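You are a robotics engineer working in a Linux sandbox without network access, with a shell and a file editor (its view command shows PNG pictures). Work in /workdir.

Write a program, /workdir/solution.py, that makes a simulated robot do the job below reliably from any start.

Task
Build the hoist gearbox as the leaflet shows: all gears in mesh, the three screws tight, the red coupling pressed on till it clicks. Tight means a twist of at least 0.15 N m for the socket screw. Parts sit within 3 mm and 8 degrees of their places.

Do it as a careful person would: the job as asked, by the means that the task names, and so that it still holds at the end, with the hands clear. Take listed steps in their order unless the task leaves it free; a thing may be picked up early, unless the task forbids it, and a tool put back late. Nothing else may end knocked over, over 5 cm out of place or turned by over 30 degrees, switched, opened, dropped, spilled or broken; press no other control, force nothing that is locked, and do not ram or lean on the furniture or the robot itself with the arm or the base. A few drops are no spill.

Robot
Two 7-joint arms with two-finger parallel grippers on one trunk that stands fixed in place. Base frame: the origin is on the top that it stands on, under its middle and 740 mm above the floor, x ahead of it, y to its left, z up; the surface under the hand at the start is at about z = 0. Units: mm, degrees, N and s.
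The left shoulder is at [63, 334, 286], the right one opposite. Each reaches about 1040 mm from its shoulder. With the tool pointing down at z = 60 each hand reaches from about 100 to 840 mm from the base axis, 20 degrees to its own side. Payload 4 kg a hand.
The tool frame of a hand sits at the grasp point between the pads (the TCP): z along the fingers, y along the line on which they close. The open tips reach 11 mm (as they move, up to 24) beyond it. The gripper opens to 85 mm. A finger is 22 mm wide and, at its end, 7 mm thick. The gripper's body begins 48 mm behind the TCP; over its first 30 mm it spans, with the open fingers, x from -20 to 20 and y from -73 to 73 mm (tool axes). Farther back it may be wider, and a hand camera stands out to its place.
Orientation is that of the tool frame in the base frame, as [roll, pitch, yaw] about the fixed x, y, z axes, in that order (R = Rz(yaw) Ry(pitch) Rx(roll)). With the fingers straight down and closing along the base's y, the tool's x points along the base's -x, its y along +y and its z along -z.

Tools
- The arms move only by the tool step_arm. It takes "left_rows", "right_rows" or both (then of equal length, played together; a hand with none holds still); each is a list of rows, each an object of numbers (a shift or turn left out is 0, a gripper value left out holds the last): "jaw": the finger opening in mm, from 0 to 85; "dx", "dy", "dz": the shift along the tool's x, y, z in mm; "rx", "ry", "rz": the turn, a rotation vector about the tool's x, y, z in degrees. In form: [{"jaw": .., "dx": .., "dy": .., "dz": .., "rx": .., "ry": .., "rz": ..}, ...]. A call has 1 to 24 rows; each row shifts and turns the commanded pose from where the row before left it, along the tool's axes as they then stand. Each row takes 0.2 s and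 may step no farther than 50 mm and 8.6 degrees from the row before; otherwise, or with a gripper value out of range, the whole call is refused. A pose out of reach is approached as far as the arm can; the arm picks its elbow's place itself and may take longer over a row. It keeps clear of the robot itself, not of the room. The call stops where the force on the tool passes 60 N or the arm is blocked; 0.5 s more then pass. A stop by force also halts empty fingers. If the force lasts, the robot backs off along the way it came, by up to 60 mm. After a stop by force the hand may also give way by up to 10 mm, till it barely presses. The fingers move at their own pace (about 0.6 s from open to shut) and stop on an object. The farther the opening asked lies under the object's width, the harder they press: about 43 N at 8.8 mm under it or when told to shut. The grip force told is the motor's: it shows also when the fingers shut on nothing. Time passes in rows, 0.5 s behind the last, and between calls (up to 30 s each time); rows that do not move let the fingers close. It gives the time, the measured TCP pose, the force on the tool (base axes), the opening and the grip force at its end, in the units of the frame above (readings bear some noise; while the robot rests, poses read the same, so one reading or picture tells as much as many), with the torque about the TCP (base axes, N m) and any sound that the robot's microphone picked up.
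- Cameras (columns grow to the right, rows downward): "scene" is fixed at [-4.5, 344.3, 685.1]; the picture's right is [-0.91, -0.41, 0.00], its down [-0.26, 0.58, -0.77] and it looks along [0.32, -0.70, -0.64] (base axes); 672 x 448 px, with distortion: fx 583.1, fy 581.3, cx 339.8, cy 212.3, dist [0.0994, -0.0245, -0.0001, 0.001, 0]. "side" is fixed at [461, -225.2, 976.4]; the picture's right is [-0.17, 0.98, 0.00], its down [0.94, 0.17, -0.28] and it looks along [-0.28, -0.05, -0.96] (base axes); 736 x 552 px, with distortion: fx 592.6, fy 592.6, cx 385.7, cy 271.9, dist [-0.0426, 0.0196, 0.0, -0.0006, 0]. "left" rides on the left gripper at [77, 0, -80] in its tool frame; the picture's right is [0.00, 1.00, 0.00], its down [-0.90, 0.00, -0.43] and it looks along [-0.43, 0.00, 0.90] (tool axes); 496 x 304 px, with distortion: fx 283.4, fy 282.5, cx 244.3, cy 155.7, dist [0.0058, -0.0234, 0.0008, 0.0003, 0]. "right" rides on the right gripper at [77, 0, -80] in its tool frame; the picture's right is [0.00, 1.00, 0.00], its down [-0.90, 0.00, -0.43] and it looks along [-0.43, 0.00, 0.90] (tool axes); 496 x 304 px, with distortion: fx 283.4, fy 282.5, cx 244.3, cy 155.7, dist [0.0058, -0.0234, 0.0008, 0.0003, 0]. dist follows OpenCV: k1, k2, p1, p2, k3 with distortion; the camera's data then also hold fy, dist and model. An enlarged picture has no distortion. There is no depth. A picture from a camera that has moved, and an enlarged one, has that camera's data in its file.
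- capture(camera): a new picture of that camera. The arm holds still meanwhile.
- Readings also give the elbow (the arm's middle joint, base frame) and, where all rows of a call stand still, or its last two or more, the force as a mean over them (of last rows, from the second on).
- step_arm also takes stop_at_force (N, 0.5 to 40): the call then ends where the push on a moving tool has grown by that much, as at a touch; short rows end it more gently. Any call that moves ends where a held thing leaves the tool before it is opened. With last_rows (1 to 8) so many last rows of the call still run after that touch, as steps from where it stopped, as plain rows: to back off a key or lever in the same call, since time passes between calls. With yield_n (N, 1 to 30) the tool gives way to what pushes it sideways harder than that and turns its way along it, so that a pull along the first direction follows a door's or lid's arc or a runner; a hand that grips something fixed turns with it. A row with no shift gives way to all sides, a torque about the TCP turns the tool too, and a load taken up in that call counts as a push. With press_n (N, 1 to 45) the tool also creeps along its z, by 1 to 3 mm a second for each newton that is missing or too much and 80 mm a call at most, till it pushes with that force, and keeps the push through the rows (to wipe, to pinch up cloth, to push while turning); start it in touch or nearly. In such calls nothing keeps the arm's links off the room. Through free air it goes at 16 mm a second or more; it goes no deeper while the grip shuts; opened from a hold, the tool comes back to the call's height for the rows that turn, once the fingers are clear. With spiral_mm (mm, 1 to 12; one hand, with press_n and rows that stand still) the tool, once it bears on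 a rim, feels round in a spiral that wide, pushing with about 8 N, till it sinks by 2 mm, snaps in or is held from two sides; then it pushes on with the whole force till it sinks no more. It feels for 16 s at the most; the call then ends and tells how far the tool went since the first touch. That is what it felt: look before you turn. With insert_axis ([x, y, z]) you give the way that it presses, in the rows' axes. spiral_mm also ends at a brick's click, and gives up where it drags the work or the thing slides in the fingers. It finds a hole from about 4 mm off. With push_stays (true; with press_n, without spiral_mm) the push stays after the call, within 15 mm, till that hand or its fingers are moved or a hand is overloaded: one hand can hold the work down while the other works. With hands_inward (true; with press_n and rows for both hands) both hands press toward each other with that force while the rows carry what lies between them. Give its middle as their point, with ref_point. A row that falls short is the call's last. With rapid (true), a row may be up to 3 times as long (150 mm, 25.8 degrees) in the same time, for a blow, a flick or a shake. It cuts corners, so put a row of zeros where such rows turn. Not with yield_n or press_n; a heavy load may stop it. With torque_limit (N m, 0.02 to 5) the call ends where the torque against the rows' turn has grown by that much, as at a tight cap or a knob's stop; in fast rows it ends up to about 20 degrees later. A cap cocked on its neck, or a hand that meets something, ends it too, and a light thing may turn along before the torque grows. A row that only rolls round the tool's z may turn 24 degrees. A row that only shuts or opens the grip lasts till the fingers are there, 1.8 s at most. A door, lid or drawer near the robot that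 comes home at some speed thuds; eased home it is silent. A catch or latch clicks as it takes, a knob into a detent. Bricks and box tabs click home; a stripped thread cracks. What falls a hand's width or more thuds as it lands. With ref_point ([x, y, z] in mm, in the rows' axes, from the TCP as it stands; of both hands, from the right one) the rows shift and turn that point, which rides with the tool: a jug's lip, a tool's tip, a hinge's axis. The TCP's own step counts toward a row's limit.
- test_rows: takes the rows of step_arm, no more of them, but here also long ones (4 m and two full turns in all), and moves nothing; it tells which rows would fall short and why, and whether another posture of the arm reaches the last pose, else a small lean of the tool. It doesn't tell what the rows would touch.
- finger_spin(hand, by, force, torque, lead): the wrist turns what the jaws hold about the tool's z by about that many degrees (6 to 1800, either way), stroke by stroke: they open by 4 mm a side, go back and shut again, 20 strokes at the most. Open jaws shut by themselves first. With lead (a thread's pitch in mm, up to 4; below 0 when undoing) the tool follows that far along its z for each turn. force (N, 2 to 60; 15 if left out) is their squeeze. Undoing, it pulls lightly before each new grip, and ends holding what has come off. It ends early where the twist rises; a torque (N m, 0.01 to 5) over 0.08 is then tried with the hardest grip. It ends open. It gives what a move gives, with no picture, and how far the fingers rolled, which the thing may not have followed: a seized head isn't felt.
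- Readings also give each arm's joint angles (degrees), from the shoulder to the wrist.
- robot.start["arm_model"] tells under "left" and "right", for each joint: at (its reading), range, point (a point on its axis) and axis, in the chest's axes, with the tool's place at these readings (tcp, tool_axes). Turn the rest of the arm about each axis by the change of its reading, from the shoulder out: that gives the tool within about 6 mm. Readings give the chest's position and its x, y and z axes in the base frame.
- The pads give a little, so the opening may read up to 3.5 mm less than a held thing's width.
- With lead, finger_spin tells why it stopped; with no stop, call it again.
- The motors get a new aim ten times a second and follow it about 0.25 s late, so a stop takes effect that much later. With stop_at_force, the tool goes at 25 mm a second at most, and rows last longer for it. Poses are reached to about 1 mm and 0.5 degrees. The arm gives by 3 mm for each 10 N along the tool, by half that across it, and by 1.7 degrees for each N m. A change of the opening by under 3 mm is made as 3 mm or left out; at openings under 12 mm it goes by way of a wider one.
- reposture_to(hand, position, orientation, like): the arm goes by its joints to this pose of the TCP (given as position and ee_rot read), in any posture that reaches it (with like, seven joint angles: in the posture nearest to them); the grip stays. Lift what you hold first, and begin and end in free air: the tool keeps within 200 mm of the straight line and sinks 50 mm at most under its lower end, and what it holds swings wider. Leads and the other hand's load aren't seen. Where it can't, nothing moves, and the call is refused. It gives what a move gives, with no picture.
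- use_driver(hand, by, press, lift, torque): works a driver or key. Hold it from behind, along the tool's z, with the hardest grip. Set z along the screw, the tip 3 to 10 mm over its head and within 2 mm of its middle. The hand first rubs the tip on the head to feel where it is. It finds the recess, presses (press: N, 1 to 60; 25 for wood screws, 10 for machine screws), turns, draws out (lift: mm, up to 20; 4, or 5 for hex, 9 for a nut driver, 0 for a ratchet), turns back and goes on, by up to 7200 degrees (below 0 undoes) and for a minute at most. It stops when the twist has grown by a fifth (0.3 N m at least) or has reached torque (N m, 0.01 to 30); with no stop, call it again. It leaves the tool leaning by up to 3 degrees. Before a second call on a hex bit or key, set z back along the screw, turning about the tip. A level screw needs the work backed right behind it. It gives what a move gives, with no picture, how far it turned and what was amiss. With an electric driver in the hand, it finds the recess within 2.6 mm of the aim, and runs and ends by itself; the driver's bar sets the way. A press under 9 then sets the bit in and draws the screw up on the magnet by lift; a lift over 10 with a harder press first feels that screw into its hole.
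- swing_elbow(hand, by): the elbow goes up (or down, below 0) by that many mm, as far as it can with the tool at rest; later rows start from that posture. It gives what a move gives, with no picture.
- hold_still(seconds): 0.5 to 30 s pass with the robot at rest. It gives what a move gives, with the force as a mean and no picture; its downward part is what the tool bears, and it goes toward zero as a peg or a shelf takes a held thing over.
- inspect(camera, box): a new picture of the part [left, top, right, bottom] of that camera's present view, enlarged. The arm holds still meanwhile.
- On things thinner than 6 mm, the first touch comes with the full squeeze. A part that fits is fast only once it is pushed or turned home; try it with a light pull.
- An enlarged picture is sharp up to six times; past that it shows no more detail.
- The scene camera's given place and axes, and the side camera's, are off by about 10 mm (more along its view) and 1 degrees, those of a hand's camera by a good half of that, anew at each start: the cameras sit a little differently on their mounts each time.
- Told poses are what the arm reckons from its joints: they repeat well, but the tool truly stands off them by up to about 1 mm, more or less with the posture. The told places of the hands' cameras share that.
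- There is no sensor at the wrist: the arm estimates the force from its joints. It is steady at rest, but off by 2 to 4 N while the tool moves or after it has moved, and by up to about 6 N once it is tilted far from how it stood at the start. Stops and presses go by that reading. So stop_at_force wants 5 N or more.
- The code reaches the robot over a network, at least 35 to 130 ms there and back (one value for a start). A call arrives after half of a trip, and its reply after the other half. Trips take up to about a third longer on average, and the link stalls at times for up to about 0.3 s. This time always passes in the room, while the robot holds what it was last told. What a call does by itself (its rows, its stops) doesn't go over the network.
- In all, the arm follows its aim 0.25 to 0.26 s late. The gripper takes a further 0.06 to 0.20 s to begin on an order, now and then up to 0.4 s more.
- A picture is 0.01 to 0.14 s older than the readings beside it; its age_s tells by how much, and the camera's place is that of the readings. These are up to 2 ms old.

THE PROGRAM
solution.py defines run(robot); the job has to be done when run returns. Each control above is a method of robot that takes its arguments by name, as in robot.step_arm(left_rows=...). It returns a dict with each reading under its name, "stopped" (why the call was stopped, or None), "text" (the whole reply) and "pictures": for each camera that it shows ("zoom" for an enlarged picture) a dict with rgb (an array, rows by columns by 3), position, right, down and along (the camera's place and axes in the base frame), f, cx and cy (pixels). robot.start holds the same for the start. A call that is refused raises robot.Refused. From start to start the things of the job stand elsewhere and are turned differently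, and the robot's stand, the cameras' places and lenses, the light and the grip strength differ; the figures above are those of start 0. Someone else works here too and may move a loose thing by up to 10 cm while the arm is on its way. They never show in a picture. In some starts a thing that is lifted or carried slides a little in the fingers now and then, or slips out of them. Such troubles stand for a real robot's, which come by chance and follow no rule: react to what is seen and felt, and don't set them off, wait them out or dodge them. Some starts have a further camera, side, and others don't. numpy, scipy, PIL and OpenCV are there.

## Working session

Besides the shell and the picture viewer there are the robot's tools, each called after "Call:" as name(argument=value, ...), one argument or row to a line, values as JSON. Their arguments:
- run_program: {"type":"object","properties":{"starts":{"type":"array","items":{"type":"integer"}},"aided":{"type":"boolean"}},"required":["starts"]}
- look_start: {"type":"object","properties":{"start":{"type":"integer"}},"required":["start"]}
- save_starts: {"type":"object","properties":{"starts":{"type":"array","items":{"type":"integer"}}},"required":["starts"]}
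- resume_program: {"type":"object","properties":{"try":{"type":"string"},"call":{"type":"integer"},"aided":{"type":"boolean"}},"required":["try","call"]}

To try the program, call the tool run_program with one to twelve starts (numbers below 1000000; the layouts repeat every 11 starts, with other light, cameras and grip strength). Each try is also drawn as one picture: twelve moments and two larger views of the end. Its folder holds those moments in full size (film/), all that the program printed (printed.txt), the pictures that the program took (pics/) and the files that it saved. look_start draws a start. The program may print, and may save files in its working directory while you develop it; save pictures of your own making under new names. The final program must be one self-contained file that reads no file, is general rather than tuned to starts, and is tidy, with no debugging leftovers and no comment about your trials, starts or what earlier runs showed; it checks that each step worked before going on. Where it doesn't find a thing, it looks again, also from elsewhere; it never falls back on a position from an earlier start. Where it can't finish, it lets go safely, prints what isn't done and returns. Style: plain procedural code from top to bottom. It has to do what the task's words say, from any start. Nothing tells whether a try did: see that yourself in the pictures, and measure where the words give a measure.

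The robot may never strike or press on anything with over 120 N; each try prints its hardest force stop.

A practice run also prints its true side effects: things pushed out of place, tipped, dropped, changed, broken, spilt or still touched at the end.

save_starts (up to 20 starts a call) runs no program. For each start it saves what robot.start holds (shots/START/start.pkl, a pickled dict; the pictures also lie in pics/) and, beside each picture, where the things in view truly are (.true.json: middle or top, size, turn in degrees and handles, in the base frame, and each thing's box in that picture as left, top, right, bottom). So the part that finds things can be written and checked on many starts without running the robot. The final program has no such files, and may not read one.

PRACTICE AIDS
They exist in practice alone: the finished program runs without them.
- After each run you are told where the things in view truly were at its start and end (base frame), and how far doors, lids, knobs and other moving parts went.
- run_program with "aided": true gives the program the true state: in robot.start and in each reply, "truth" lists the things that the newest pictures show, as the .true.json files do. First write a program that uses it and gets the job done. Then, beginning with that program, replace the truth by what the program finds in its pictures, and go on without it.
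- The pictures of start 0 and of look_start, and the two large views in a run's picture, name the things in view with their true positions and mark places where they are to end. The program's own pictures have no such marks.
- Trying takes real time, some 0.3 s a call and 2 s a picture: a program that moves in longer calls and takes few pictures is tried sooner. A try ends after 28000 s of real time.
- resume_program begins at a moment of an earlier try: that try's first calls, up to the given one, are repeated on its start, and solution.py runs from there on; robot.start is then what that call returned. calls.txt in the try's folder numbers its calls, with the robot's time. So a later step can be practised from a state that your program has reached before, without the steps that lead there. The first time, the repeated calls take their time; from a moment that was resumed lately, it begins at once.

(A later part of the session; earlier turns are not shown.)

```bash
cd /workdir; cat src/d_survey.py; cat dev/z7.py
```

```text
# ---------------------------------------------------------------- finding the things

LOOSE = (9, 9, 5, 3, 3, 9)  # the slack in fitting a part that may lie anyhow


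def get_ready(robot):
    S.clear()
    S.update(reading=robot.start, mount=np.zeros(6), parts=[], held=None, clicked=False, stale=False,
             tries=0, dice=np.random.default_rng(0))
    S['shoulder'] = np.array(robot.start['arm_model']['right']['point'][0]) * [1, 1, 0] + robot.start['chest position']
    S['aim'] = p, R = tool()
    S['lost'] = p
    picture = robot.start['pictures']['right']
    S['lens'] = dict(f=picture['f'], centre=np.array([picture['cx'], picture['cy']]), size=picture['rgb'].shape[1::-1],
                     offset=R.T @ (picture['position'] - p), axes=R.T @ camera_axes(picture))
    park_left_arm(robot)
    mind_elbow(robot, -1)


def lookouts(shift=0):
    """Poses from which the hand camera sees the table round the right arm."""
    return [(beside_base(radius, around + shift, z), hand_axes(around + shift, lean))
            for radius, z, lean, arounds in ((360, 240, 12, (-45, -5, 35, 70)), (190, 190, 0, (95, 45, -10, -65)))
            for around in arounds]


def hints(view, shape, heights):
    """Poses in a wide view at which the shape may stand at one of the heights, the likeliest first."""
    outline = np.vstack([shape['edges'], LIP]) if shape is KINDS['housing'] else shape['edges']
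    ray, res, found = view['axes'][:, 2], max(1.0, shape['radius'] / 35), []
    for z in heights:
        found += search(view, outline, view['eye'] + ray * (z - view['eye'][2]) / ray[2], LEVEL, 0.8 * view['eye'][2],
                        res, yaws_of(shape, 1.5 * res), 8 if shape['radius'] < 25 else 2, shape['radius'])
    return [(p, R) for score, p, R in ranked(found) if score > shape['hint'] and tone_fits(view, shape, p, R)]


def close_look(robot, shape, p, span):
    return look(robot, p + shape['height'] / 2 * UP, max(extent(shape), 0.55 * shape['height']) + span + 4)


def examine(robot, shape, p, R, span, **options):
    """Takes a close look for the shape near the pose. Gives its pose and the view, or None."""
    view = close_look(robot, shape, p, span)
    share, p, R = locate(view, shape, p, R, span, **options)
    note('examine', name(shape), view['n'], share, p, bearing(R[:, 0]), tone_fits(view, shape, p, R))  #dbg
    return (p, R, view) if share > shape['proof'] else None


def find_housing(robot):
    shape = KINDS['housing']
    for pose in lookouts()[1:] + lookouts(-18):
        travel(robot, *pose, 85)
        for (p, R), yaw in itertools.product(hints(look(robot), shape, (-14, 0, 14))[:2], (0, 60)):
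            seen = examine(robot, shape, p, yawed(yaw) @ R, 15, slack=(9, 9, 9, 1, 1, 9), sway=8,
                           shifts=along_sight(p, (-18, -6, 6, 18)))
            if seen:
                S['housing'] = dict(kind='housing', shape=shape, p=seen[0] * [1, 1, 0], R=yawed(bearing(seen[1][:, 0])),
                                    home=True)
                S['parts'].append(S['housing'])
                return
    raise Failed('the housing was not found')


def calibrate(robot):
    """Corrects the hand camera's place, and the housing's, from views of the housing from several sides."""
    housing, views, marks = S['housing'], [], []
    keys = np.array([(x, y, top) for x, y, _, _, top in KINDS['housing']['solids'] if top > 22])

    def errors(x):
        S['mount'] = x[:6]
        points = keys @ (yawed(x[8]) @ housing['R']).T + housing['p'] + [x[6], x[7], 0]
        rows = [x[:6] / [30, 30, 30, 4, 4, 4]]
        for view, mark in zip(views, marks):
            place_camera(view)
            rows.append((project(view, points) - mark).ravel() / pixels_per_mm(view, housing['p']))
        return np.concatenate(rows)

    for twist, lean, distance, aside in ((0, 0, 150, 0), (0, 0, 110, 45), (100, 0, 110, 0), (50, -25, 120, 0),
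                                         (-50, 15, 110, 0), (-100, 0, 110, 0), (0, 0, 110, -45), (0, 0, 90, 0)):
        middle = housing['p'] + BOSS_TOP * UP
        R = hand_axes(azimuth(middle) + twist, lean)
        travel(robot, middle - distance * R[:, 2] + aside * R[:, 1], R)
        view = look(robot, middle, 100)
        share, p, R = locate(view, KINDS['housing'], housing['p'], housing['R'], 25, (9, 9, 9, 1, 1, 9),
                             along_sight(middle, (-4, 0, 4) if views else range(-20, 21, 4)), 4.5)
        if share > KINDS['housing']['proof']:
            views.append(view)
            marks.append(project(view, keys @ R.T + p))
            x = least_squares(errors, np.r_[S['mount'], 0, 0, 0], loss='soft_l1', f_scale=0.5).x
            misses = errors(x)[6:]
            housing.update(p=housing['p'] + [x[6], x[7], 0], R=yawed(x[8]) @ housing['R'])
    if len(views) < 5 or np.median(np.abs(misses)) > 0.6:
        raise Failed('the hand camera could not be calibrated on the housing')
    note('calibrated', len(views), S['mount'], housing['p'], bearing(housing['R'][:, 0]), np.sqrt((misses ** 2).mean()))  #dbg


def parts_of(kind, home=None):
    return [part for part in S['parts'] if part['kind'] == kind and home in (None, part['home'])]


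def missing_kinds():
    return [kind for kind, shape in KINDS.items() if len(parts_of(kind)) < shape.get('count', 0)]


def middle_of(shape, p, R):
    return p + R[:, 2] * shape['height'] / 2


def is_new(view, kind, shape, p, R):
    """Whether a part at this pose would be neither inside a known thing nor in line with a known part of its kind."""
    middle = middle_of(shape, p, R)
    sight = unit(middle - view['eye'])
    core = np.vstack([circle((inner + outer) / 2, 0.6 * top, (x, y, 0)) for x, y, inner, outer, top in shape['solids']])
    apart = [np.linalg.norm(np.cross(middle_of(part['shape'], *pose_of(part)) - middle, sight))
             for part in parts_of(kind)]
    return (kind in missing_kinds() and min(apart, default=np.inf) > KINDS[kind]['radius'] + 5
            and clearances(moved(core, p, R)[:, :3], solids()).min() > -2)


def look_round(robot, view):
    """Adds the missing parts that the wide view, taken from where the hand is, shows standing upright."""
    for kind in missing_kinds():
        shape = KINDS[kind]
        for p, R in hints(view, shape, [RACK if kind == 'screw' else 0]):
            if is_new(view, kind, shape, p, R):
                seen = examine(robot, shape, p, R, 5, sway=max(8, 400 / shape['radius']))
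                if seen and tone_fits(seen[2], shape, *seen[:2]):
                    S['parts'].append(dict(kind=kind, shape=shape, p=seen[0], R=seen[1], home=False))


def blobs(view, shape):
    """The middles of the patches in a wide view that have the shape's colour and size and are no known thing."""
    tone = tones(cv2.GaussianBlur(view['rgb'], (0, 0), 0.7), view)
    free = (view['free'] > 0.5).astype(np.uint8)
    for x, y, _, outer, top in solids():
        hull = np.vstack([circle(outer + 1.5, z, (x, y, 0))[:, :3] for z in (0, min(top, 150))])
        cv2.fillConvexPoly(free, cv2.convexHull(project(view, hull).clip(-9000, 9000).astype(np.int32)), 0)
    uv = project(view, np.array([(x, y, 0) for x, y in S['table']])).clip(-9000, 9000).astype(np.int32)
    table = tone[free & cv2.fillConvexPoly(np.zeros_like(free), uv, 1) > 0]
    if len(table) < 3000:
        return
    mask = free & in_tone(shape, tone) & (flat(tone - np.median(table, 0)) > 0.22)
    _, _, stats, centres = cv2.connectedComponentsWithStats(cv2.morphologyEx(mask, cv2.MORPH_CLOSE, np.ones((3, 3))))
    for area, centre in zip(stats[1:, cv2.CC_STAT_AREA], centres[1:]):
        ray = view['axes'] @ np.r_[centre - view['centre'], view['f']]
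        middle = view['eye'] + ray * (10 - view['eye'][2]) / ray[2]
        size = area / pixels_per_mm(view, middle) ** 2 / (2 * shape['radius'] * shape['height'])
        if 0.25 < size < 4 and off_table(middle) < 130 and flat(middle) > 90 and middle[0] < S['far edge'] + 25:
            yield middle


def viewpoints(middle, lean):
    """Poses of the hand over this point, or as near to that as the arm's column lets it come; the lowest first."""
    over = beside_base(max(170, flat(middle - S['shoulder'])), azimuth(middle), middle[2])
    poses = [(over + z * UP, hand_axes(azimuth(middle) + twist, lean))
             for z in range(120, 330, 30) for twist in np.roll((0, -80, 80, -40, 40), S['tries'])]
    return [(p, R) for p, R in poses if in_reach(p, R) and hand_clearance(hand_points(85, 85) @ R.T + p, solids()) > 5]


def leaning(shape, p, R, lean):
    """The pose with the same middle that leans by this turn."""
    return p + shape['height'] / 2 * (R[:, 2] - turn(lean) @ R[:, 2]), turn(lean) @ R


def fits_standing(view, shape, p, R):
    """Fits of a shape that may lean this way or that near the pose. A wide one is first drawn in by its rim alone."""
    for angle, step in ((0, 360), (15, 60), (30, 30), (45, 24)):
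        for way in range(0, 360, step):
            pose = leaning(shape, p, R, angle * heading(way))
            if angle and 'rim' in shape:
                rim = dict(shape, edges=circle(*shape['rim']), rounds=[], pitch=0)
                _, *pose = fit([view], rim, *pose, (9, 9, 9, 9, 9, 0), (10, 8, 6, 4, 3, 2, 1, 0.6))
            _, *pose = locate(view, shape, *pose, 6, LOOSE, sway=30)
            share, *pose = fit([view], shape, *pose, LOOSE)
            yield share, *pose
            if share > shape['proof'] + 0.3 and tilt(pose[1]) < 8:
                return


def fits_lying(view, shape, p, R):
    """Fits of a shape on its side, along or across the pose. That is first varied sideways, and then lengthwise."""
    for axes in (R, yawed(90) @ R):
        across = ((p + aside * axes[:, 1], yawed(yaw) @ axes)
                  for aside in range(-12, 13, 2) for yaw in np.linspace(-9, 9, 5))
        for _, q, Q in sharpest(view, shape, across, LOOSE, (1.5, 0.9, 0.5))[:2]:
            along = (leaning(shape, q + ahead * Q[:, 0], Q, lean * Q[:, 1])
                     for ahead in range(-6, 7, 2) for lean in range(-30, 31, 15))
            yield sharpest(view, shape, along, LOOSE, (1.5, 0.9, 0.5, 0.3))[0]


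def best_guesses(view, kind, middle, span):
    """The poses and shapes that a part of this kind may have near the middle, each with its agreement, the best first.
    A face that leans towards the line of sight looks much like one that leans away, so both are given."""
    sight, guesses = unit(middle - view['eye']), []
    for shape in [KINDS[kind], *TOPPLED.get(kind, [])]:
        found = [seen for shift in (-24, -12, 0, 12) for seen in sightings(view, shape, middle + shift * sight, span)]
        found = [seen for seen in found if tone_fits(view, shape, *seen[1:]) and is_new(view, kind, shape, *seen[1:])]
        for _, p, R in ranked(found)[:3]:
            guesses += [(*seen, shape) for seen in (fits_lying if on_side(shape) else fits_standing)(view, shape, p, R)]
    guesses = ranked(guesses)
    guesses = [guess for i, guess in enumerate(guesses) if not any(
        shape is guess[3] and np.linalg.norm(np.cross(p - guess[1], sight)) < 3 and np.abs(R - guess[2]).max() < 0.2
        for _, p, R, shape in guesses[:i])][:6]
    for _, p, R, shape in guesses[:3]:
        top = p + shape['height'] * R[:, 2]
        sight = unit(top - view['eye'])
        R = (LEVEL - 2 * np.outer(sight, sight)) @ R * [1, 1, -1]
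        if not on_side(shape):
            guesses.append((*fit([view], shape, top - shape['height'] * R[:, 2], R, LOOSE), shape))
    return ranked(guesses)


def guesses_from_above(robot, kind, middle, span):
    """Looks from over the middle for a part that may lie anyhow within span. Gives the view and the best guesses."""
    poses = [pose for pose in viewpoints(middle, 10) if pose[0][2] > middle[2] + 110 + 1.3 * span]
    if not poses:
        return None, []
    mind_elbow(robot)
    travel(robot, *poses[0], 85)
    view = look(robot, middle, max(extent(KINDS[kind]), 0.6 * KINDS[kind]['height']) + span)
    guesses = best_guesses(view, kind, middle, span)
    note('identify', kind, view['n'], middle, [(name(g[3]), round(float(g[0]), 2), round(tilt(g[2]))) for g in guesses[:4]])  #dbg
    return view, guesses if guesses and guesses[0][0] > 0.35 else []


def identify(robot, kind, middle):
    """Measures a part near the middle from two sides. Gives how well the views bear it out, and the part; or None."""
    first, guesses = guesses_from_above(robot, kind, middle, 22)
    if not guesses:
        return None
    _, p, R, shape = guesses[0]
    middle = middle_of(shape, p, R)
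    shunned = unit(middle - first['eye']) + 0.5 * R[:, 2] * [1, 1, 0]
    travel(robot, *min(viewpoints(middle, 0) or [S['aim']], key=lambda pose: pose[0][2] / 1000
                       + unit(middle - pose[0] - pose[1] @ S['lens']['offset']) @ shunned), 85)
    second = close_look(robot, shape, p, 12)
    share, p, R, shape = ranked(triangulate(first, second, guess[3], *guess[1:3]) for guess in guesses)[0]
    note('measured', name(shape), second['n'], share, p, bearing(R[:, 0]), tilt(R))  #dbg
    if tilt(R) < min(5, 60 / shape['radius']):
        R = yawed(bearing(R[:, 0]))
    part = dict(kind=kind, shape=shape, p=p, R=R, home=False)
    return (share, part) if share > shape['proof'] and is_new(second, kind, shape, p, R) else None


def unrolled(shape, p, R):
    """The pose of a part on its side, turned about the part's own axis so that the frame's y is level."""
    foot, axes = joined((p, R), shape['body'])
    level = unit(np.cross(UP, axes[:, 2]))
    return joined((foot, np.stack([np.cross(level, axes[:, 2]), level, axes[:, 2]], 1)), inverse(shape['body']))


def triangulate(first, second, shape, p, R):
    """Corrects a pose from the first view by the second, and lays it on the table if that fits about as well.
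    Gives the agreement of the worse view, the pose and the shape."""
    sight = unit(middle_of(shape, p, R) - first['eye'])
    _, p_seen, R = ranked(fit([second], shape, p + shift * sight, R, (2, 2, 2, 1, 1, 1), (2, 1.2, 0.7))
                          for shift in range(-24, 25, 3))[0]
    rays = np.stack([sight, unit(second['eye'] - middle_of(shape, p_seen, R))], 1)
    p = p + sight * np.linalg.lstsq(rays, p_seen - p, rcond=None)[0][0]
    best = (0, p, R)
    for *shift, lean, yaw in [np.zeros(5), *S['dice'].normal(0, (1.5, 1.5, 3.5, 9, 2), (40, 5))]:
        pose = leaning(shape, best[1] + shift, best[2], lean * best[2][:, 1] + yaw * UP)
        best = ranked([best, fit([first, second], shape, *pose, (9, 9, 9, 5, 5, 9), (1.8, 1.1, 0.6))])[0]
    p, R = unrolled(shape, *best[1:]) if on_side(shape) else best[1:]
    share = min(fit([view], shape, p, R, (1, 1, 0.1, 0.2, 0.2, 0.2))[0] for view in (first, second))
    found = [(share + 0.05 * min(0, p[2]), p, R)]
    for level in (0, RACK) if shape is KINDS['screw'] else (0,):
        if abs(p[2] - level) < 5 and tilt(R) < 16:
            better, worse = ranked(locate(view, shape, np.r_[p[:2], level], yawed(bearing(R[:, 0])), 3, sway=6)
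                                   for view in (first, second))
            if flat(better[1] - worse[1]) <= 2.5:
                found.append((worse[0] + 0.06, *better[1:]))
    return *ranked(found)[0], shape


def suspects(robot, kind, views, shifted, lost):
    """Places where a missing part may be, those near the point where one was lost first.
    On other things it shows no patch of its own, so that point and the housing are searched by its outline."""
    places = [(middle_of(part['shape'], *pose_of(part)), 0) for part in shifted if part['kind'] == kind]
    patches = [(middle, 0) for view in views for middle in blobs(view, KINDS[kind])]
    if lost is not None:
        over_housing = S['housing']['p'] + (50 if parts_of('cover', True) else 28) * UP
        patches += [(over_housing, 85)] + [(lost * [1, 1, 0] + 28 * UP, 60)] * bool(flat(lost - over_housing) > 50)
    centre = tool()[0] if lost is None else lost
    patches.sort(key=lambda item: flat(item[0] - centre) + 5 * max(0, off_table(item[0])) + 30 * bool(item[1]))
    for middle, span in places + patches:
        if kind in missing_kinds() and span:
            for _, p, R, shape in guesses_from_above(robot, kind, middle, span)[1][:5]:
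                yield middle_of(shape, p, R)
        elif kind in missing_kinds():
            yield middle


def search_for(robot, kind, places, tried):
    """Adds the missing parts of this kind that lie at the places; a doubtful find only if there is no better one."""
    doubtful = []
    for middle in places:
        if kind in missing_kinds() and all(other != kind or flat(middle - p) > 15 for other, p in tried):
            tried.append((kind, middle))
            with contextlib.suppress(Retry):
                found = identify(robot, kind, middle)
                if found and found[0] > 0.6:
                    S['parts'].append(found[1])
                elif found:
                    doubtful.append(found)
    if doubtful and kind in missing_kinds():
        S['parts'].append(ranked(doubtful)[0][1])


def survey(robot, before=None, lost=None):
    """Looks round until all parts are found. Those that are not as they were before, if that is given, or that don't
    stand upright on the table, are identified one by one."""
    views, tried = [], []
    for poses in ([S['aim'], *lookouts()[::-1]], lookouts(-18 + 6 * (S['tries'] % 5))):
        known = len(S['parts'])
        for p, R in poses:
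            if missing_kinds():
                mind_elbow(robot)
                travel(robot, p, R, 85)
                views.append(look(robot))
                look_round(robot, views[-1])
        if before is None:
            mark_table()
        shifted = [part for part in S['parts'][known:] if before is not None and not any(
            old['shape'] is part['shape'] and np.linalg.norm(old['p'] - part['p']) < 2.5 for old in before)]
        S['parts'] = [part for part in S['parts'] if not any(part is other for other in shifted)]
        for kind in missing_kinds():
            search_for(robot, kind, suspects(robot, kind, views, shifted, lost), tried)


def survey_again(robot):
    """Finds all loose parts anew, since one has been moved or has fallen."""
    p, before = tool()[0], [part for part in S['parts'] if not part['home']]
    if not missing_kinds():
        S['lost'] = p
    travel(robot, beside_base(max(170, flat(p - S['shoulder']) - 60), azimuth(p), 200), hand_axes(azimuth(p)), 85)
    S['parts'] = [part for part in S['parts'] if part['home']]
    survey(robot, before, S['lost'])
    S['stale'] = False


def mark_table():
    """Notes how far the table is sure to be bare, from where the parts stand."""
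    points = np.vstack([part_points(part['shape']) @ part['R'].T + part['p'] for part in S['parts']])
    S['table'] = cv2.convexHull(points[:, :2].astype(np.float32))[:, 0]
    S['far edge'] = max(part['p'][0] + part['shape']['radius'] for part in S['parts'])


def off_table(p):
    """How far the point is outside the known part of the table; below 0 inside."""
    return -cv2.pointPolygonTest(S['table'], (float(p[0]), float(p[1])), True)


from off import *
cases=[]
for r,lim in (('043_start76',8),('037_start6',9),('039_start10',9),('039_start20',9),('039_start22',9),('039_start26',9)):
    d=ROOT+'runs/'+r; k=0
    for a in open(d+'/log.txt'):
        a=re.sub(r"np.float64.(.*?)\)",r"\1",a)
        m=re.search(r"identify (ring|cover) (\d+) \[([^]]*)\] \[\('\w+', (\S+), (\d+)",a)
        if m:
            mid=np.array(m.group(3).split(),float)
            if r=='043_start76' and flat(mid-[362,-311,0])>15: continue
            if float(m.group(4))>0.7 and int(m.group(5))<4: continue
            k+=1
            if k<=lim: cases.append((d,m.group(1),int(m.group(2)),mid,m.group(4),m.group(5)))
for d,kind,n,mid,s0,t0 in cases[int(sys.argv[1])::2]:
    state(sorted(glob.glob(d+'/state_*.pkl'))[0]); a=load(d,n,True)
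    S['parts']=[dict(q,shape=TOPPLED[q['shape'][:-2]][int(q['shape'][-1])] if '~' in q['shape'] else KINDS[q['shape']]) for q in a['parts']]
    span=(85 if flat(mid-S['housing']['p'])<1 else 60) if abs(mid[2]-28)<.01 or abs(mid[2]-50)<.01 else 22
    t=time.time(); g=best_guesses(a,kind,mid,span)
    print(d[-11:],kind,n,span,f'{time.time()-t:.0f}s was {s0} {t0} now',[(round(float(x[0]),2),round(tilt(x[2]))) for x in g[:3]],middle_of(g[0][3],*g[0][1:3]).round() if g else '',flush=True)
```

```bash
cd /workdir; cat src/a_shapes.py; cat dev/off.py; cat dev/hooks.py; cat dev/build.py; cat dev/ed.py
```

```text
"""Builds the hoist gearbox with the right arm and its hand camera. Units: mm, degrees, N."""
import contextlib
import itertools

import cv2
import numpy as np
from scipy.optimize import least_squares
from scipy.spatial.transform import Rotation

UP = np.array([0.0, 0.0, 1.0])
LEVEL = np.eye(3)
S = {}  # what is known so far: readings, camera correction, housing, parts


class Failed(Exception):
    """A step that cannot be done."""


class Retry(Exception):
    """A try that went wrong and may be made again."""


# ---------------------------------------------------------------- geometry

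def turn(vector):
    return Rotation.from_rotvec(vector, degrees=True).as_matrix()


def turn_of(R):
    return Rotation.from_matrix(R).as_rotvec(degrees=True)


def yawed(angle):
    return turn(UP * angle)


def heading(angle):
    return np.array([np.cos(np.radians(angle)), np.sin(np.radians(angle)), 0.0])


def bearing(v):
    return np.degrees(np.arctan2(v[1], v[0]))


def wrap(angle, period=360.0):
    return (angle + period / 2) % period - period / 2


def flat(v):
    return np.hypot(v[..., 0], v[..., 1])


def joined(outer, inner):
    """A pose given in the frame of another pose, in that one's frame."""
    return outer[0] + outer[1] @ inner[0], outer[1] @ inner[1]


def inverse(pose):
    return -pose[0] @ pose[1], pose[1].T


def unit(v):
    return v / np.linalg.norm(v)


def tilt(R):
    return np.degrees(np.arccos(np.clip(R[2, 2], -1, 1)))


# ---------------------------------------------------------------- shapes of the parts
# An outline is an array of rows [point, tangent] in a part's frame, whose origin is the middle of its foot.

def circle(radius, z, middle=(0, 0, 0)):
    a = np.linspace(0, 2 * np.pi, int(16 + 2 * radius), endpoint=False)
    return np.stack([middle[0] + radius * np.cos(a), middle[1] + radius * np.sin(a), z + 0 * a,
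                     -np.sin(a), np.cos(a), 0 * a], 1)


def line(a, b, count):
    a, b = np.array(a, float), np.array(b, float)
    points = a + (b - a) * (np.arange(count)[:, None] + 0.5) / count
    return np.hstack([points, np.tile((b - a) / np.linalg.norm(b - a), (count, 1))])


def moved(outline, p, R):
    return np.hstack([outline[:, :3] @ R.T + p, outline[:, 3:] @ R.T])


def repeated(outline, count, start=0.0):
    return np.vstack([moved(outline, 0, yawed(start + 360 * i / count)) for i in range(count)])


def chain(corners, z, count):
    return np.vstack([line((*a, z), (*b, z), count) for a, b in zip(corners, corners[1:])])


def teeth(count, z, flank):
    """A gear's top outline; flank lists (radius, half thickness) from a tooth's root to its tip."""
    corners = [(r, -w) for r, w in flank] + flank[::-1]
    corners.append((yawed(360 / count) @ [flank[0][0], -flank[0][1], 0])[:2])
    return repeated(chain(corners, z, 1), count)


def circles(profile, middle=(0, 0, 0)):
    return np.vstack([circle(radius, z, middle) for radius, z in profile])


def posts(circle_radius, start, radius, top):
    return [(*circle_radius * heading(start + angle)[:2], 0, radius, top) for angle in (0, 120, 240)]


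PIN_CIRCLE, SCREW_CIRCLE = 33.75, 82.9
FLOOR, PIN_TOP, BOSS_TOP, LUG_TOP, COUPLING_SEAT, SHAFT_TOP = 16.0, 33.2, 24.0, 32.0, 76.0, 92.2
RACK = 10.0  # the height of a screw's foot in the rack
SCREW_ASIDE = 6.5  # how far the pads' middle is from a screw's axis
PIN = circles([(3.8, PIN_TOP), (5.0, 32.0)])
BOSS = circles([(4.05, 23.1), (4.95, BOSS_TOP), (10.2, BOSS_TOP), (11.0, 23.1)], (SCREW_CIRCLE, 0, 0))
LUG = circles([(4.5, 15.1), (5.4, 16.0), (10.2, 16.0), (11.0, 15.2)], (SCREW_CIRCLE, 0, 0))
LIP = circles([(64.1, 21.0), (66.0, 20.8), (71.0, FLOOR)])
DOG = chain([(5.6, -4), (13.6, -4), (13.6, 4), (5.6, 4), (5.6, -4)], 28.6, 4)
GREY = ((-0.25, -0.28, -9), (0.22, 0.2, 9))

# edges: the outline that a picture shows; rounds: cylinders (radius, from z, to z) that hide edges and show side lines.
# solids: rings (x, y, inner radius, outer radius, top) to keep clear of.
# pitch: the turn after which the part looks the same; 0 stands for a round part.
# skin: circles on its surface; tone: limits of their log red/green, green/blue and brightness.
# hint: the score in a wide view that is worth a close look; proof: the agreement needed in that.
# width: between the jaws; grip: the finger tips' height over its foot; press: the opening and height for pushing on it.
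# spare: how much higher they may be, where that is little.
# sides: the first bearing of a grip and the step to the next; aside: where the pads' middle goes, if not on the axis.
KINDS = {
    'housing': dict(
        edges=np.vstack([PIN, repeated(moved(PIN, [PIN_CIRCLE, 0, 0], LEVEL), 3), repeated(BOSS, 3, 60)]), rounds=[],
        solids=[(0, 0, 0, 71, FLOOR), (0, 0, 62.6, 67, 21), (0, 0, 0, 5, PIN_TOP), *posts(PIN_CIRCLE, 0, 5, PIN_TOP),
                *posts(SCREW_CIRCLE, 60, 11, BOSS_TOP), *posts(83.5, 0, 9, 12.5), *posts(80, 0, 12, 5.5),
                *posts(91.5, 4.3, 6, 5.5), *posts(91.5, -4.3, 6, 5.5)],
        pitch=120, radius=72, height=34, skin=[(50, FLOOR)], tone=((-0.17, -0.19, -9), GREY[1]), hint=0.3, proof=0.5),
    'cover': dict(
        edges=np.vstack([circles([(7.5, 53.3), (8.4, 54.2), (18.2, 54.2), (19.1, 53.3), (70.3, 32)]),
                         repeated(LUG, 3)]),
        rounds=[(19.1, 32.0, 53.3), (70.8, 0.0, 31.2)],
        solids=[(0, 0, 0, 71, 32), (0, 0, 0, 19.1, 54.2), *posts(SCREW_CIRCLE, 0, 11, 16)],
        pitch=120, radius=71, height=54.2, skin=[(45, 32)], tone=((-2, -2, -9), (0.05, -0.05, 9)),
        rim=(70.3, 32), hint=0.42, proof=0.45, count=1, width=38.2, grip=35, sides=(60, 120), press=(20, 54.2)),
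    'ring': dict(
        edges=np.vstack([teeth(42, 18, [(55.74, 2.75), (53.07, 1.72), (50.6, 0.84)]), circle(62.25, 18)]), rounds=[],
        solids=[(0, 0, 50.6, 62.3, 18)],
        pitch=360 / 42, radius=62.3, height=18, skin=[(59, 18)], tone=GREY, rim=(62.25, 18), hint=0.33, proof=0.5,
        count=1, width=12.4, grip=6.5, sides=(90, 360 / 42), aside=[(0, 56.07), (0, -56.07)]),
    'planet': dict(
        edges=np.vstack([teeth(15, 16, [(15.75, 2.0), (18.4, 1.75), (21.1, 0.72)]), circle(8.15, 16)]), rounds=[],
        solids=[(0, 0, 0, 21.1, 16)],
        pitch=24, radius=21.1, height=16, skin=[(12, 16)], tone=GREY, hint=0.42, proof=0.5,
        count=3, width=41.9, grip=8, sides=(90, 12), press=(19, 16)),
    'coupling': dict(
        edges=np.vstack([circles([(14.6, 21.1), (15.0, 20.4), (15.0, 0.7)]), repeated(DOG, 3)]),
        rounds=[(15.0, 0.7, 20.4)], solids=[(0, 0, 0, 15, 29)],
        pitch=120, radius=15, height=29, skin=[(11, 21)], tone=((0.35, -9, -9), (9, 0.4, 9)), hint=0.35, proof=0.4,
        count=1, width=30, grip=5, press=(0, 29)),
    'sun': dict(
        edges=np.vstack([teeth(12, 16, [(12.04, 2.0), (14.75, 1.73), (17.3, 0.74)]),
                         circles([(5.8, 76.2), (7.0, 75.0), (10.3, 24.2), (11.5, 22.9)])]),
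        rounds=[(7.0, 24.2, 75.0), (11.5, 16.0, 22.9)], solids=[(0, 0, 0, 17.3, 24), (0, 0, 0, 7, 76.2)],
        pitch=30, radius=17.3, height=76.2, skin=[(4, 76), (7, 50), (12, 16)], tone=GREY, hint=0.22, proof=0.5,
        count=1, width=14, grip=25, press=(26, 16)),
    'screw': dict(
        edges=circles([(6.25, 24.0), (3.7, 24.1), (6.5, 16.2)]), rounds=[(6.5, 16.2, 23.6), (3.9, 9.0, 16.0)],
        solids=[(0, 0, 0, 6.5, 24)],
        pitch=0, radius=6.5, height=24, skin=[(5, 24), (6, 20)], tone=((-0.3, -0.35, -9), (0.4, 0.45, 0)),
        hint=0.6, proof=0.5, count=3, width=13, grip=17.5, spare=3, aside=[(SCREW_ASIDE, 0)]),
    'bush': dict(
        edges=circles([(8.0, 15.4), (7.15, 16.3), (6.1, 16.3), (5.25, 15.4), (8.0, 0.8)]), rounds=[(8.0, 0.8, 15.4)],
        solids=[(0, 0, 0, 8, 16.3)],
        pitch=0, radius=8, height=16.3, skin=[(6.6, 16.3), (8, 10), (8, 5)], tone=((0.02, 0.12, -1), (0.6, 2, 1)),
        hint=0.52, proof=0.5, count=4, width=16, grip=4.5, press=(11, 16.3)),
}


def toppled(upright, angle, foot, middle, profile, lines=(), **changes):
    """The shape of a part that has toppled by the angle towards its frame's x, with its foot's middle at this height.
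    The frame stands on the table, under the point of the part's axis that is given by middle."""
    body = np.array([-middle * np.sin(np.radians(angle)), 0, foot]), turn([0, angle, 0])
    discs = [(body[0] + z * body[1][:, 2], radius) for radius, low, high in profile
             for z in np.linspace(low + min(radius / 2, 4), high - min(radius / 2, 4), 2 + int((high - low) / radius))]
    rings = [(p[0], 0, 0, radius, p[2] + (radius if angle < 180 else 4)) for p, radius in discs]
    shape = dict(upright, body=body, becomes=upright, rounds=profile, solids=rings, pitch=360, grip=2.5,
                 sides=(0, 180 if angle < 180 else 10), aside=[(0, 0)],
                 edges=circles([*((radius, z) for radius, *ends in profile for z in ends), *lines]),
                 radius=max(abs(x) + radius for x, _, _, radius, _ in rings), height=max(ring[4] for ring in rings))
    return shape | changes


# body: the pose, in that frame, of the part that edges, rounds and skin belong to.
# becomes: its shape after a quarter turn; pinch: the x and z of the finger tips for that turn.
LYING_COUPLING = toppled(KINDS['coupling'], 90, 15, 11, [(15, 0.5, 21), (12, 21, 28.6)], [(15, 16.3), (7.3, 0)],
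                         pinch=(0, 11))
LYING_SCREW = toppled(KINDS['screw'], 78, 3.6, 16, [(3.9, 1.2, 16), (6.5, 16, 24)], [(3, 0)], pinch=(-2, 10), spare=0)
TOPPLED = dict(
    bush=[toppled(KINDS['bush'], 90, 8, 8.1, [(8, 0.8, 15.4), (7.15, 0, 16.2)], [(5.3, -0.1), (5.3, 16.3)], pitch=180,
                  pinch=(-1.5, 9.7), sides=(0, 90), spare=0)],
    planet=[toppled(KINDS['planet'], 90, 20.8, 8, [(20.5, 0, 16)], pitch=180, pinch=(1.5, 12))],
    sun=[toppled(KINDS['sun'], 99.7, 19.6, 38, [(17, 0, 16), (11.5, 16, 23.6), (7, 23.6, 76)], pinch=(0, 11.5))],
    screw=[LYING_SCREW, toppled(KINDS['screw'], 180, 24, 0, LYING_SCREW['rounds'], [(3, 0)], pitch=0, pinch=(4, 11),
                                width=7.8, grip=10, becomes=LYING_SCREW)],
    coupling=[LYING_COUPLING, toppled(KINDS['coupling'], 180, 29, 0, [(15, 0.3, 21)], [(7.3, 0)], pitch=0,
                                      pinch=(-4, 14), grip=10, becomes=LYING_COUPLING)])


def body_of(shape):
    return shape.get('body', (np.zeros(3), LEVEL))


def on_side(shape):
    return 'body' in shape and shape['pitch'] > 0


def extent(shape):
    return max(shape['radius'], flat(shape['edges']).max())
"""offline helpers"""
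import pickle, glob, json, re, time, sys, os
import numpy as np, cv2
ROOT='/workdir/'
for _f in sorted(glob.glob(ROOT+'src/*.py')):
    exec(compile(open(_f).read(), _f, 'exec'))
sys.path.insert(0,ROOT+'dev')
from mont import mont
S["mount"]=np.zeros(6)
def note(*a): print(*a)
np.set_printoptions(precision=2, suppress=True, linewidth=160)
def load(run, n, own=False):
    d=glob.glob(ROOT+f'runs/{run:03d}_*')[0] if isinstance(run,int) else run
    v=pickle.load(open(f'{d}/v{n:03d}.pkl','rb'))
    if own: S['mount']=v['mount']
    prepare(v); return v
def draw(v, items=(), scale=2, label=None):
    im=cv2.resize(np.ascontiguousarray(v['rgb'][...,::-1]),None,fx=scale,fy=scale,interpolation=cv2.INTER_CUBIC)
    cols=[(0,255,0),(0,0,255),(255,0,255),(255,255,0),(0,255,255),(255,0,0)]
    for i,(shape,p,R) in enumerate(items):
        shape=KINDS[shape] if isinstance(shape,str) else shape
        uv=(project(v,visible_edges(v,shape,p,R)[:,:3])+.5)*scale-.5
        for u in uv:
            if abs(u).max()<5000: cv2.circle(im,tuple(np.round(u*8).astype(int)),6,cols[i%6],-1,cv2.LINE_AA,3)
    if label: cv2.putText(im,str(label),(5,22),0,.7,(0,255,255),2)
    return im
def truth(start):
    out={}
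    for f in glob.glob(ROOT+f'shots/{start%11}/pics/*.true.json'):
        d=json.load(open(f))
        for t in (d['things'] if isinstance(d,dict) and 'things' in d else d): out[t['name']]=t
    return out
NAMES={'bronze bush':'bush','planet gear':'planet','sun gear shaft':'sun','ring gear':'ring','gearbox cover':'cover','socket screw':'screw','drive coupling':'coupling'}
def truths(start):
    out=[]
    for f in glob.glob(ROOT+f'shots/{start%11}/pics/*.true.json'):
        for t in json.load(open(f))['things']:
            if t['name'] in NAMES:
                k=NAMES[t['name']]; c=np.array(t['centre'])
                if k=='cover': c=np.array([390,-270,0.])
                if not any(k==k2 and flat(c-c2)<3 for k2,c2 in out): out.append((k,c))
    return out

def name(shape):
    for k, v in KINDS.items():
        if v is shape: return k
    for k, vs in TOPPLED.items():
        for i, v in enumerate(vs):
            if v is shape: return k + '~' + str(i)
def _shape(n): return TOPPLED[n.split('~')[0]][int(n[-1])] if '~' in n else KINDS[n]
def state(f):
    st,_=pickle.load(open(f,'rb')); S.clear(); S.update(st)
    for q in S['parts']: q['shape']=_shape(q.get('shape',q['kind']))
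    S['table'] = cv2.convexHull(S['table'].points.astype(np.float32))[:, 0] if hasattr(S['table'], 'points') else S['table']
    S.setdefault('lost', S['aim'][0]); S.setdefault('tries', 0); S.setdefault('dice', np.random.default_rng(0))
# ---- development hooks
import re, pickle as _pk, time as _time, base64 as _b64, zlib as _zl, traceback as _tb
np.set_printoptions(precision=2, suppress=True, linewidth=200)
_look = look
_N = [0]; _TRUTH = [None]
_CALLS = [0]
_LOG = open('log.txt', 'w')
_FULL = open('full.txt', 'w')
def _fmt(a):
    return f'{a:.2f}' if isinstance(a, (float, np.floating)) else str(a)
def note(*a):
    line = f"[{_CALLS[0]} t{S['reading']['time_s']:.0f}] " + ' '.join(map(_fmt, a))
    print(line, file=_LOG, flush=True); print(line, file=_FULL, flush=True)
_SKIP = ('time_s', 'left_', 'right_', 'right joints', 'chest ')
def note_reply(r, options):
    extra = ' | '.join(l for l in r['text'].splitlines() if not l.startswith(_SKIP))
    print(f"   #{_CALLS[0]} {r['right_position']} {r['right_ee_rot']} F{r['right_wrist_force']} T{r['right_torque']} o{r['right_opening']} g{r['right_gripper_force']} j{np.round(r['right_joint angles']).astype(int).tolist()} {options or ''} {extra}", file=_FULL, flush=True)
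    if extra and 'changed by as much' not in extra and not re.fullmatch('stops so far[^|]*', extra): print(f'   #{_CALLS[0]} {extra}', file=_LOG, flush=True)
def _bare(q): return q and {k: name(v) if k == 'shape' else v for k, v in q.items() if k != 'view'}
def look(robot, point=None, radius=None):
    v = _look(robot, point, radius)
    _pk.dump({k: v[k] for k in ('rgb', 'f', 'centre', 'told_eye', 'told_axes', 'tool', 'opening')} | dict(truth=_TRUTH[0], mount=S['mount'].copy(), point=point, parts=[_bare(q) for q in S['parts']], held=_bare(S['held'])), open(f'v{_N[0]:03d}.pkl', 'wb'))
    v['n'] = _N[0]; _N[0] += 1
    return v
class _Proxy:
    def __init__(self, robot): self._r = robot; self.start = robot.start; self.Refused = robot.Refused
    def __getattr__(self, name):
        f = getattr(self._r, name)
        def call(**k):
            _CALLS[0] += 1
            r = f(**k)
            _TRUTH[0] = r.get('truth')
            return r
        return call
def name(shape):
    for k, v in KINDS.items():
        if v is shape: return k
    for k, vs in TOPPLED.items():
        for i, v in enumerate(vs):
            if v is shape: return k + '~' + str(i)
def _shape(n): return TOPPLED[n.split('~')[0]][int(n[-1])] if '~' in n else KINDS[n]
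def checkpoint(name):
    note('CHECKPOINT', name, 'call', _CALLS[0])
    st = dict(S); st['reading'] = {k: v for k, v in S['reading'].items() if k != 'pictures'}
    st['parts'] = [_bare(q) for q in S['parts']]; st['housing'] = st['parts'][0]
    st['held'] = next((b for b, q in zip(st['parts'], S['parts']) if q is S['held']), None)
    _pk.dump((st, _CALLS[0]), open(f'state_{name}.pkl', 'wb'))
_STATE = None
def _resume():
    if _STATE is None: return False
    st, _CALLS[0] = _pk.loads(_zl.decompress(_b64.b64decode(_STATE)))
    S.clear(); S.update(st)
    for q in S['parts']: q['shape'] = _shape(q.get('shape', q['kind']))
    S['table'] = cv2.convexHull(S['table'].points.astype(np.float32))[:, 0] if hasattr(S['table'], 'points') else S['table']
    S.setdefault('lost', S['aim'][0]); S.setdefault('tries', 0); S.setdefault('dice', np.random.default_rng(0))
    return True
"""build.py final | dev MAIN [STATE.pkl]"""
import sys, glob, base64, zlib, re
src=''.join(open(f).read() for f in sorted(glob.glob('/workdir/src/*.py')))
if sys.argv[1]=='final':
    src=''.join(l for l in src.splitlines(True) if not l.rstrip().endswith('#dbg')).rstrip()+'\n'
else:
    hooks=open('/workdir/dev/hooks.py').read()
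    if len(sys.argv)>3:
        hooks=hooks.replace('_STATE = None','_STATE = %r'%base64.b64encode(zlib.compress(open(sys.argv[3],'rb').read())).decode())
        import pickle; print('resume at call',pickle.load(open(sys.argv[3],'rb'))[1])
    src+='\n'+hooks+'\n'+open('/workdir/dev/'+sys.argv[2]+'.py').read()
compile(src,'solution.py','exec')
open('/workdir/solution.py','w').write(src)
A,B,C,D,E,F=[f'/workdir/src/{x}.py' for x in ('a_shapes','b_motion','c_vision','d_survey','e_handle','f_steps')]
def sub(f, a, b):
    s=open(f).read(); assert s.count(a)==1, (f,s.count(a),a); open(f,'w').write(s.replace(a,b))
def func(f, name, text):
    """replaces a whole top-level function"""
    import re
    s=open(f).read(); i=s.index(f'def {name}(')
    m=re.search(r'\n\n\n(?=\S)',s[i:]); j=i+m.start() if m else len(s.rstrip('\n'))
    open(f,'w').write(s[:i]+text.strip('\n')+s[j:])
```

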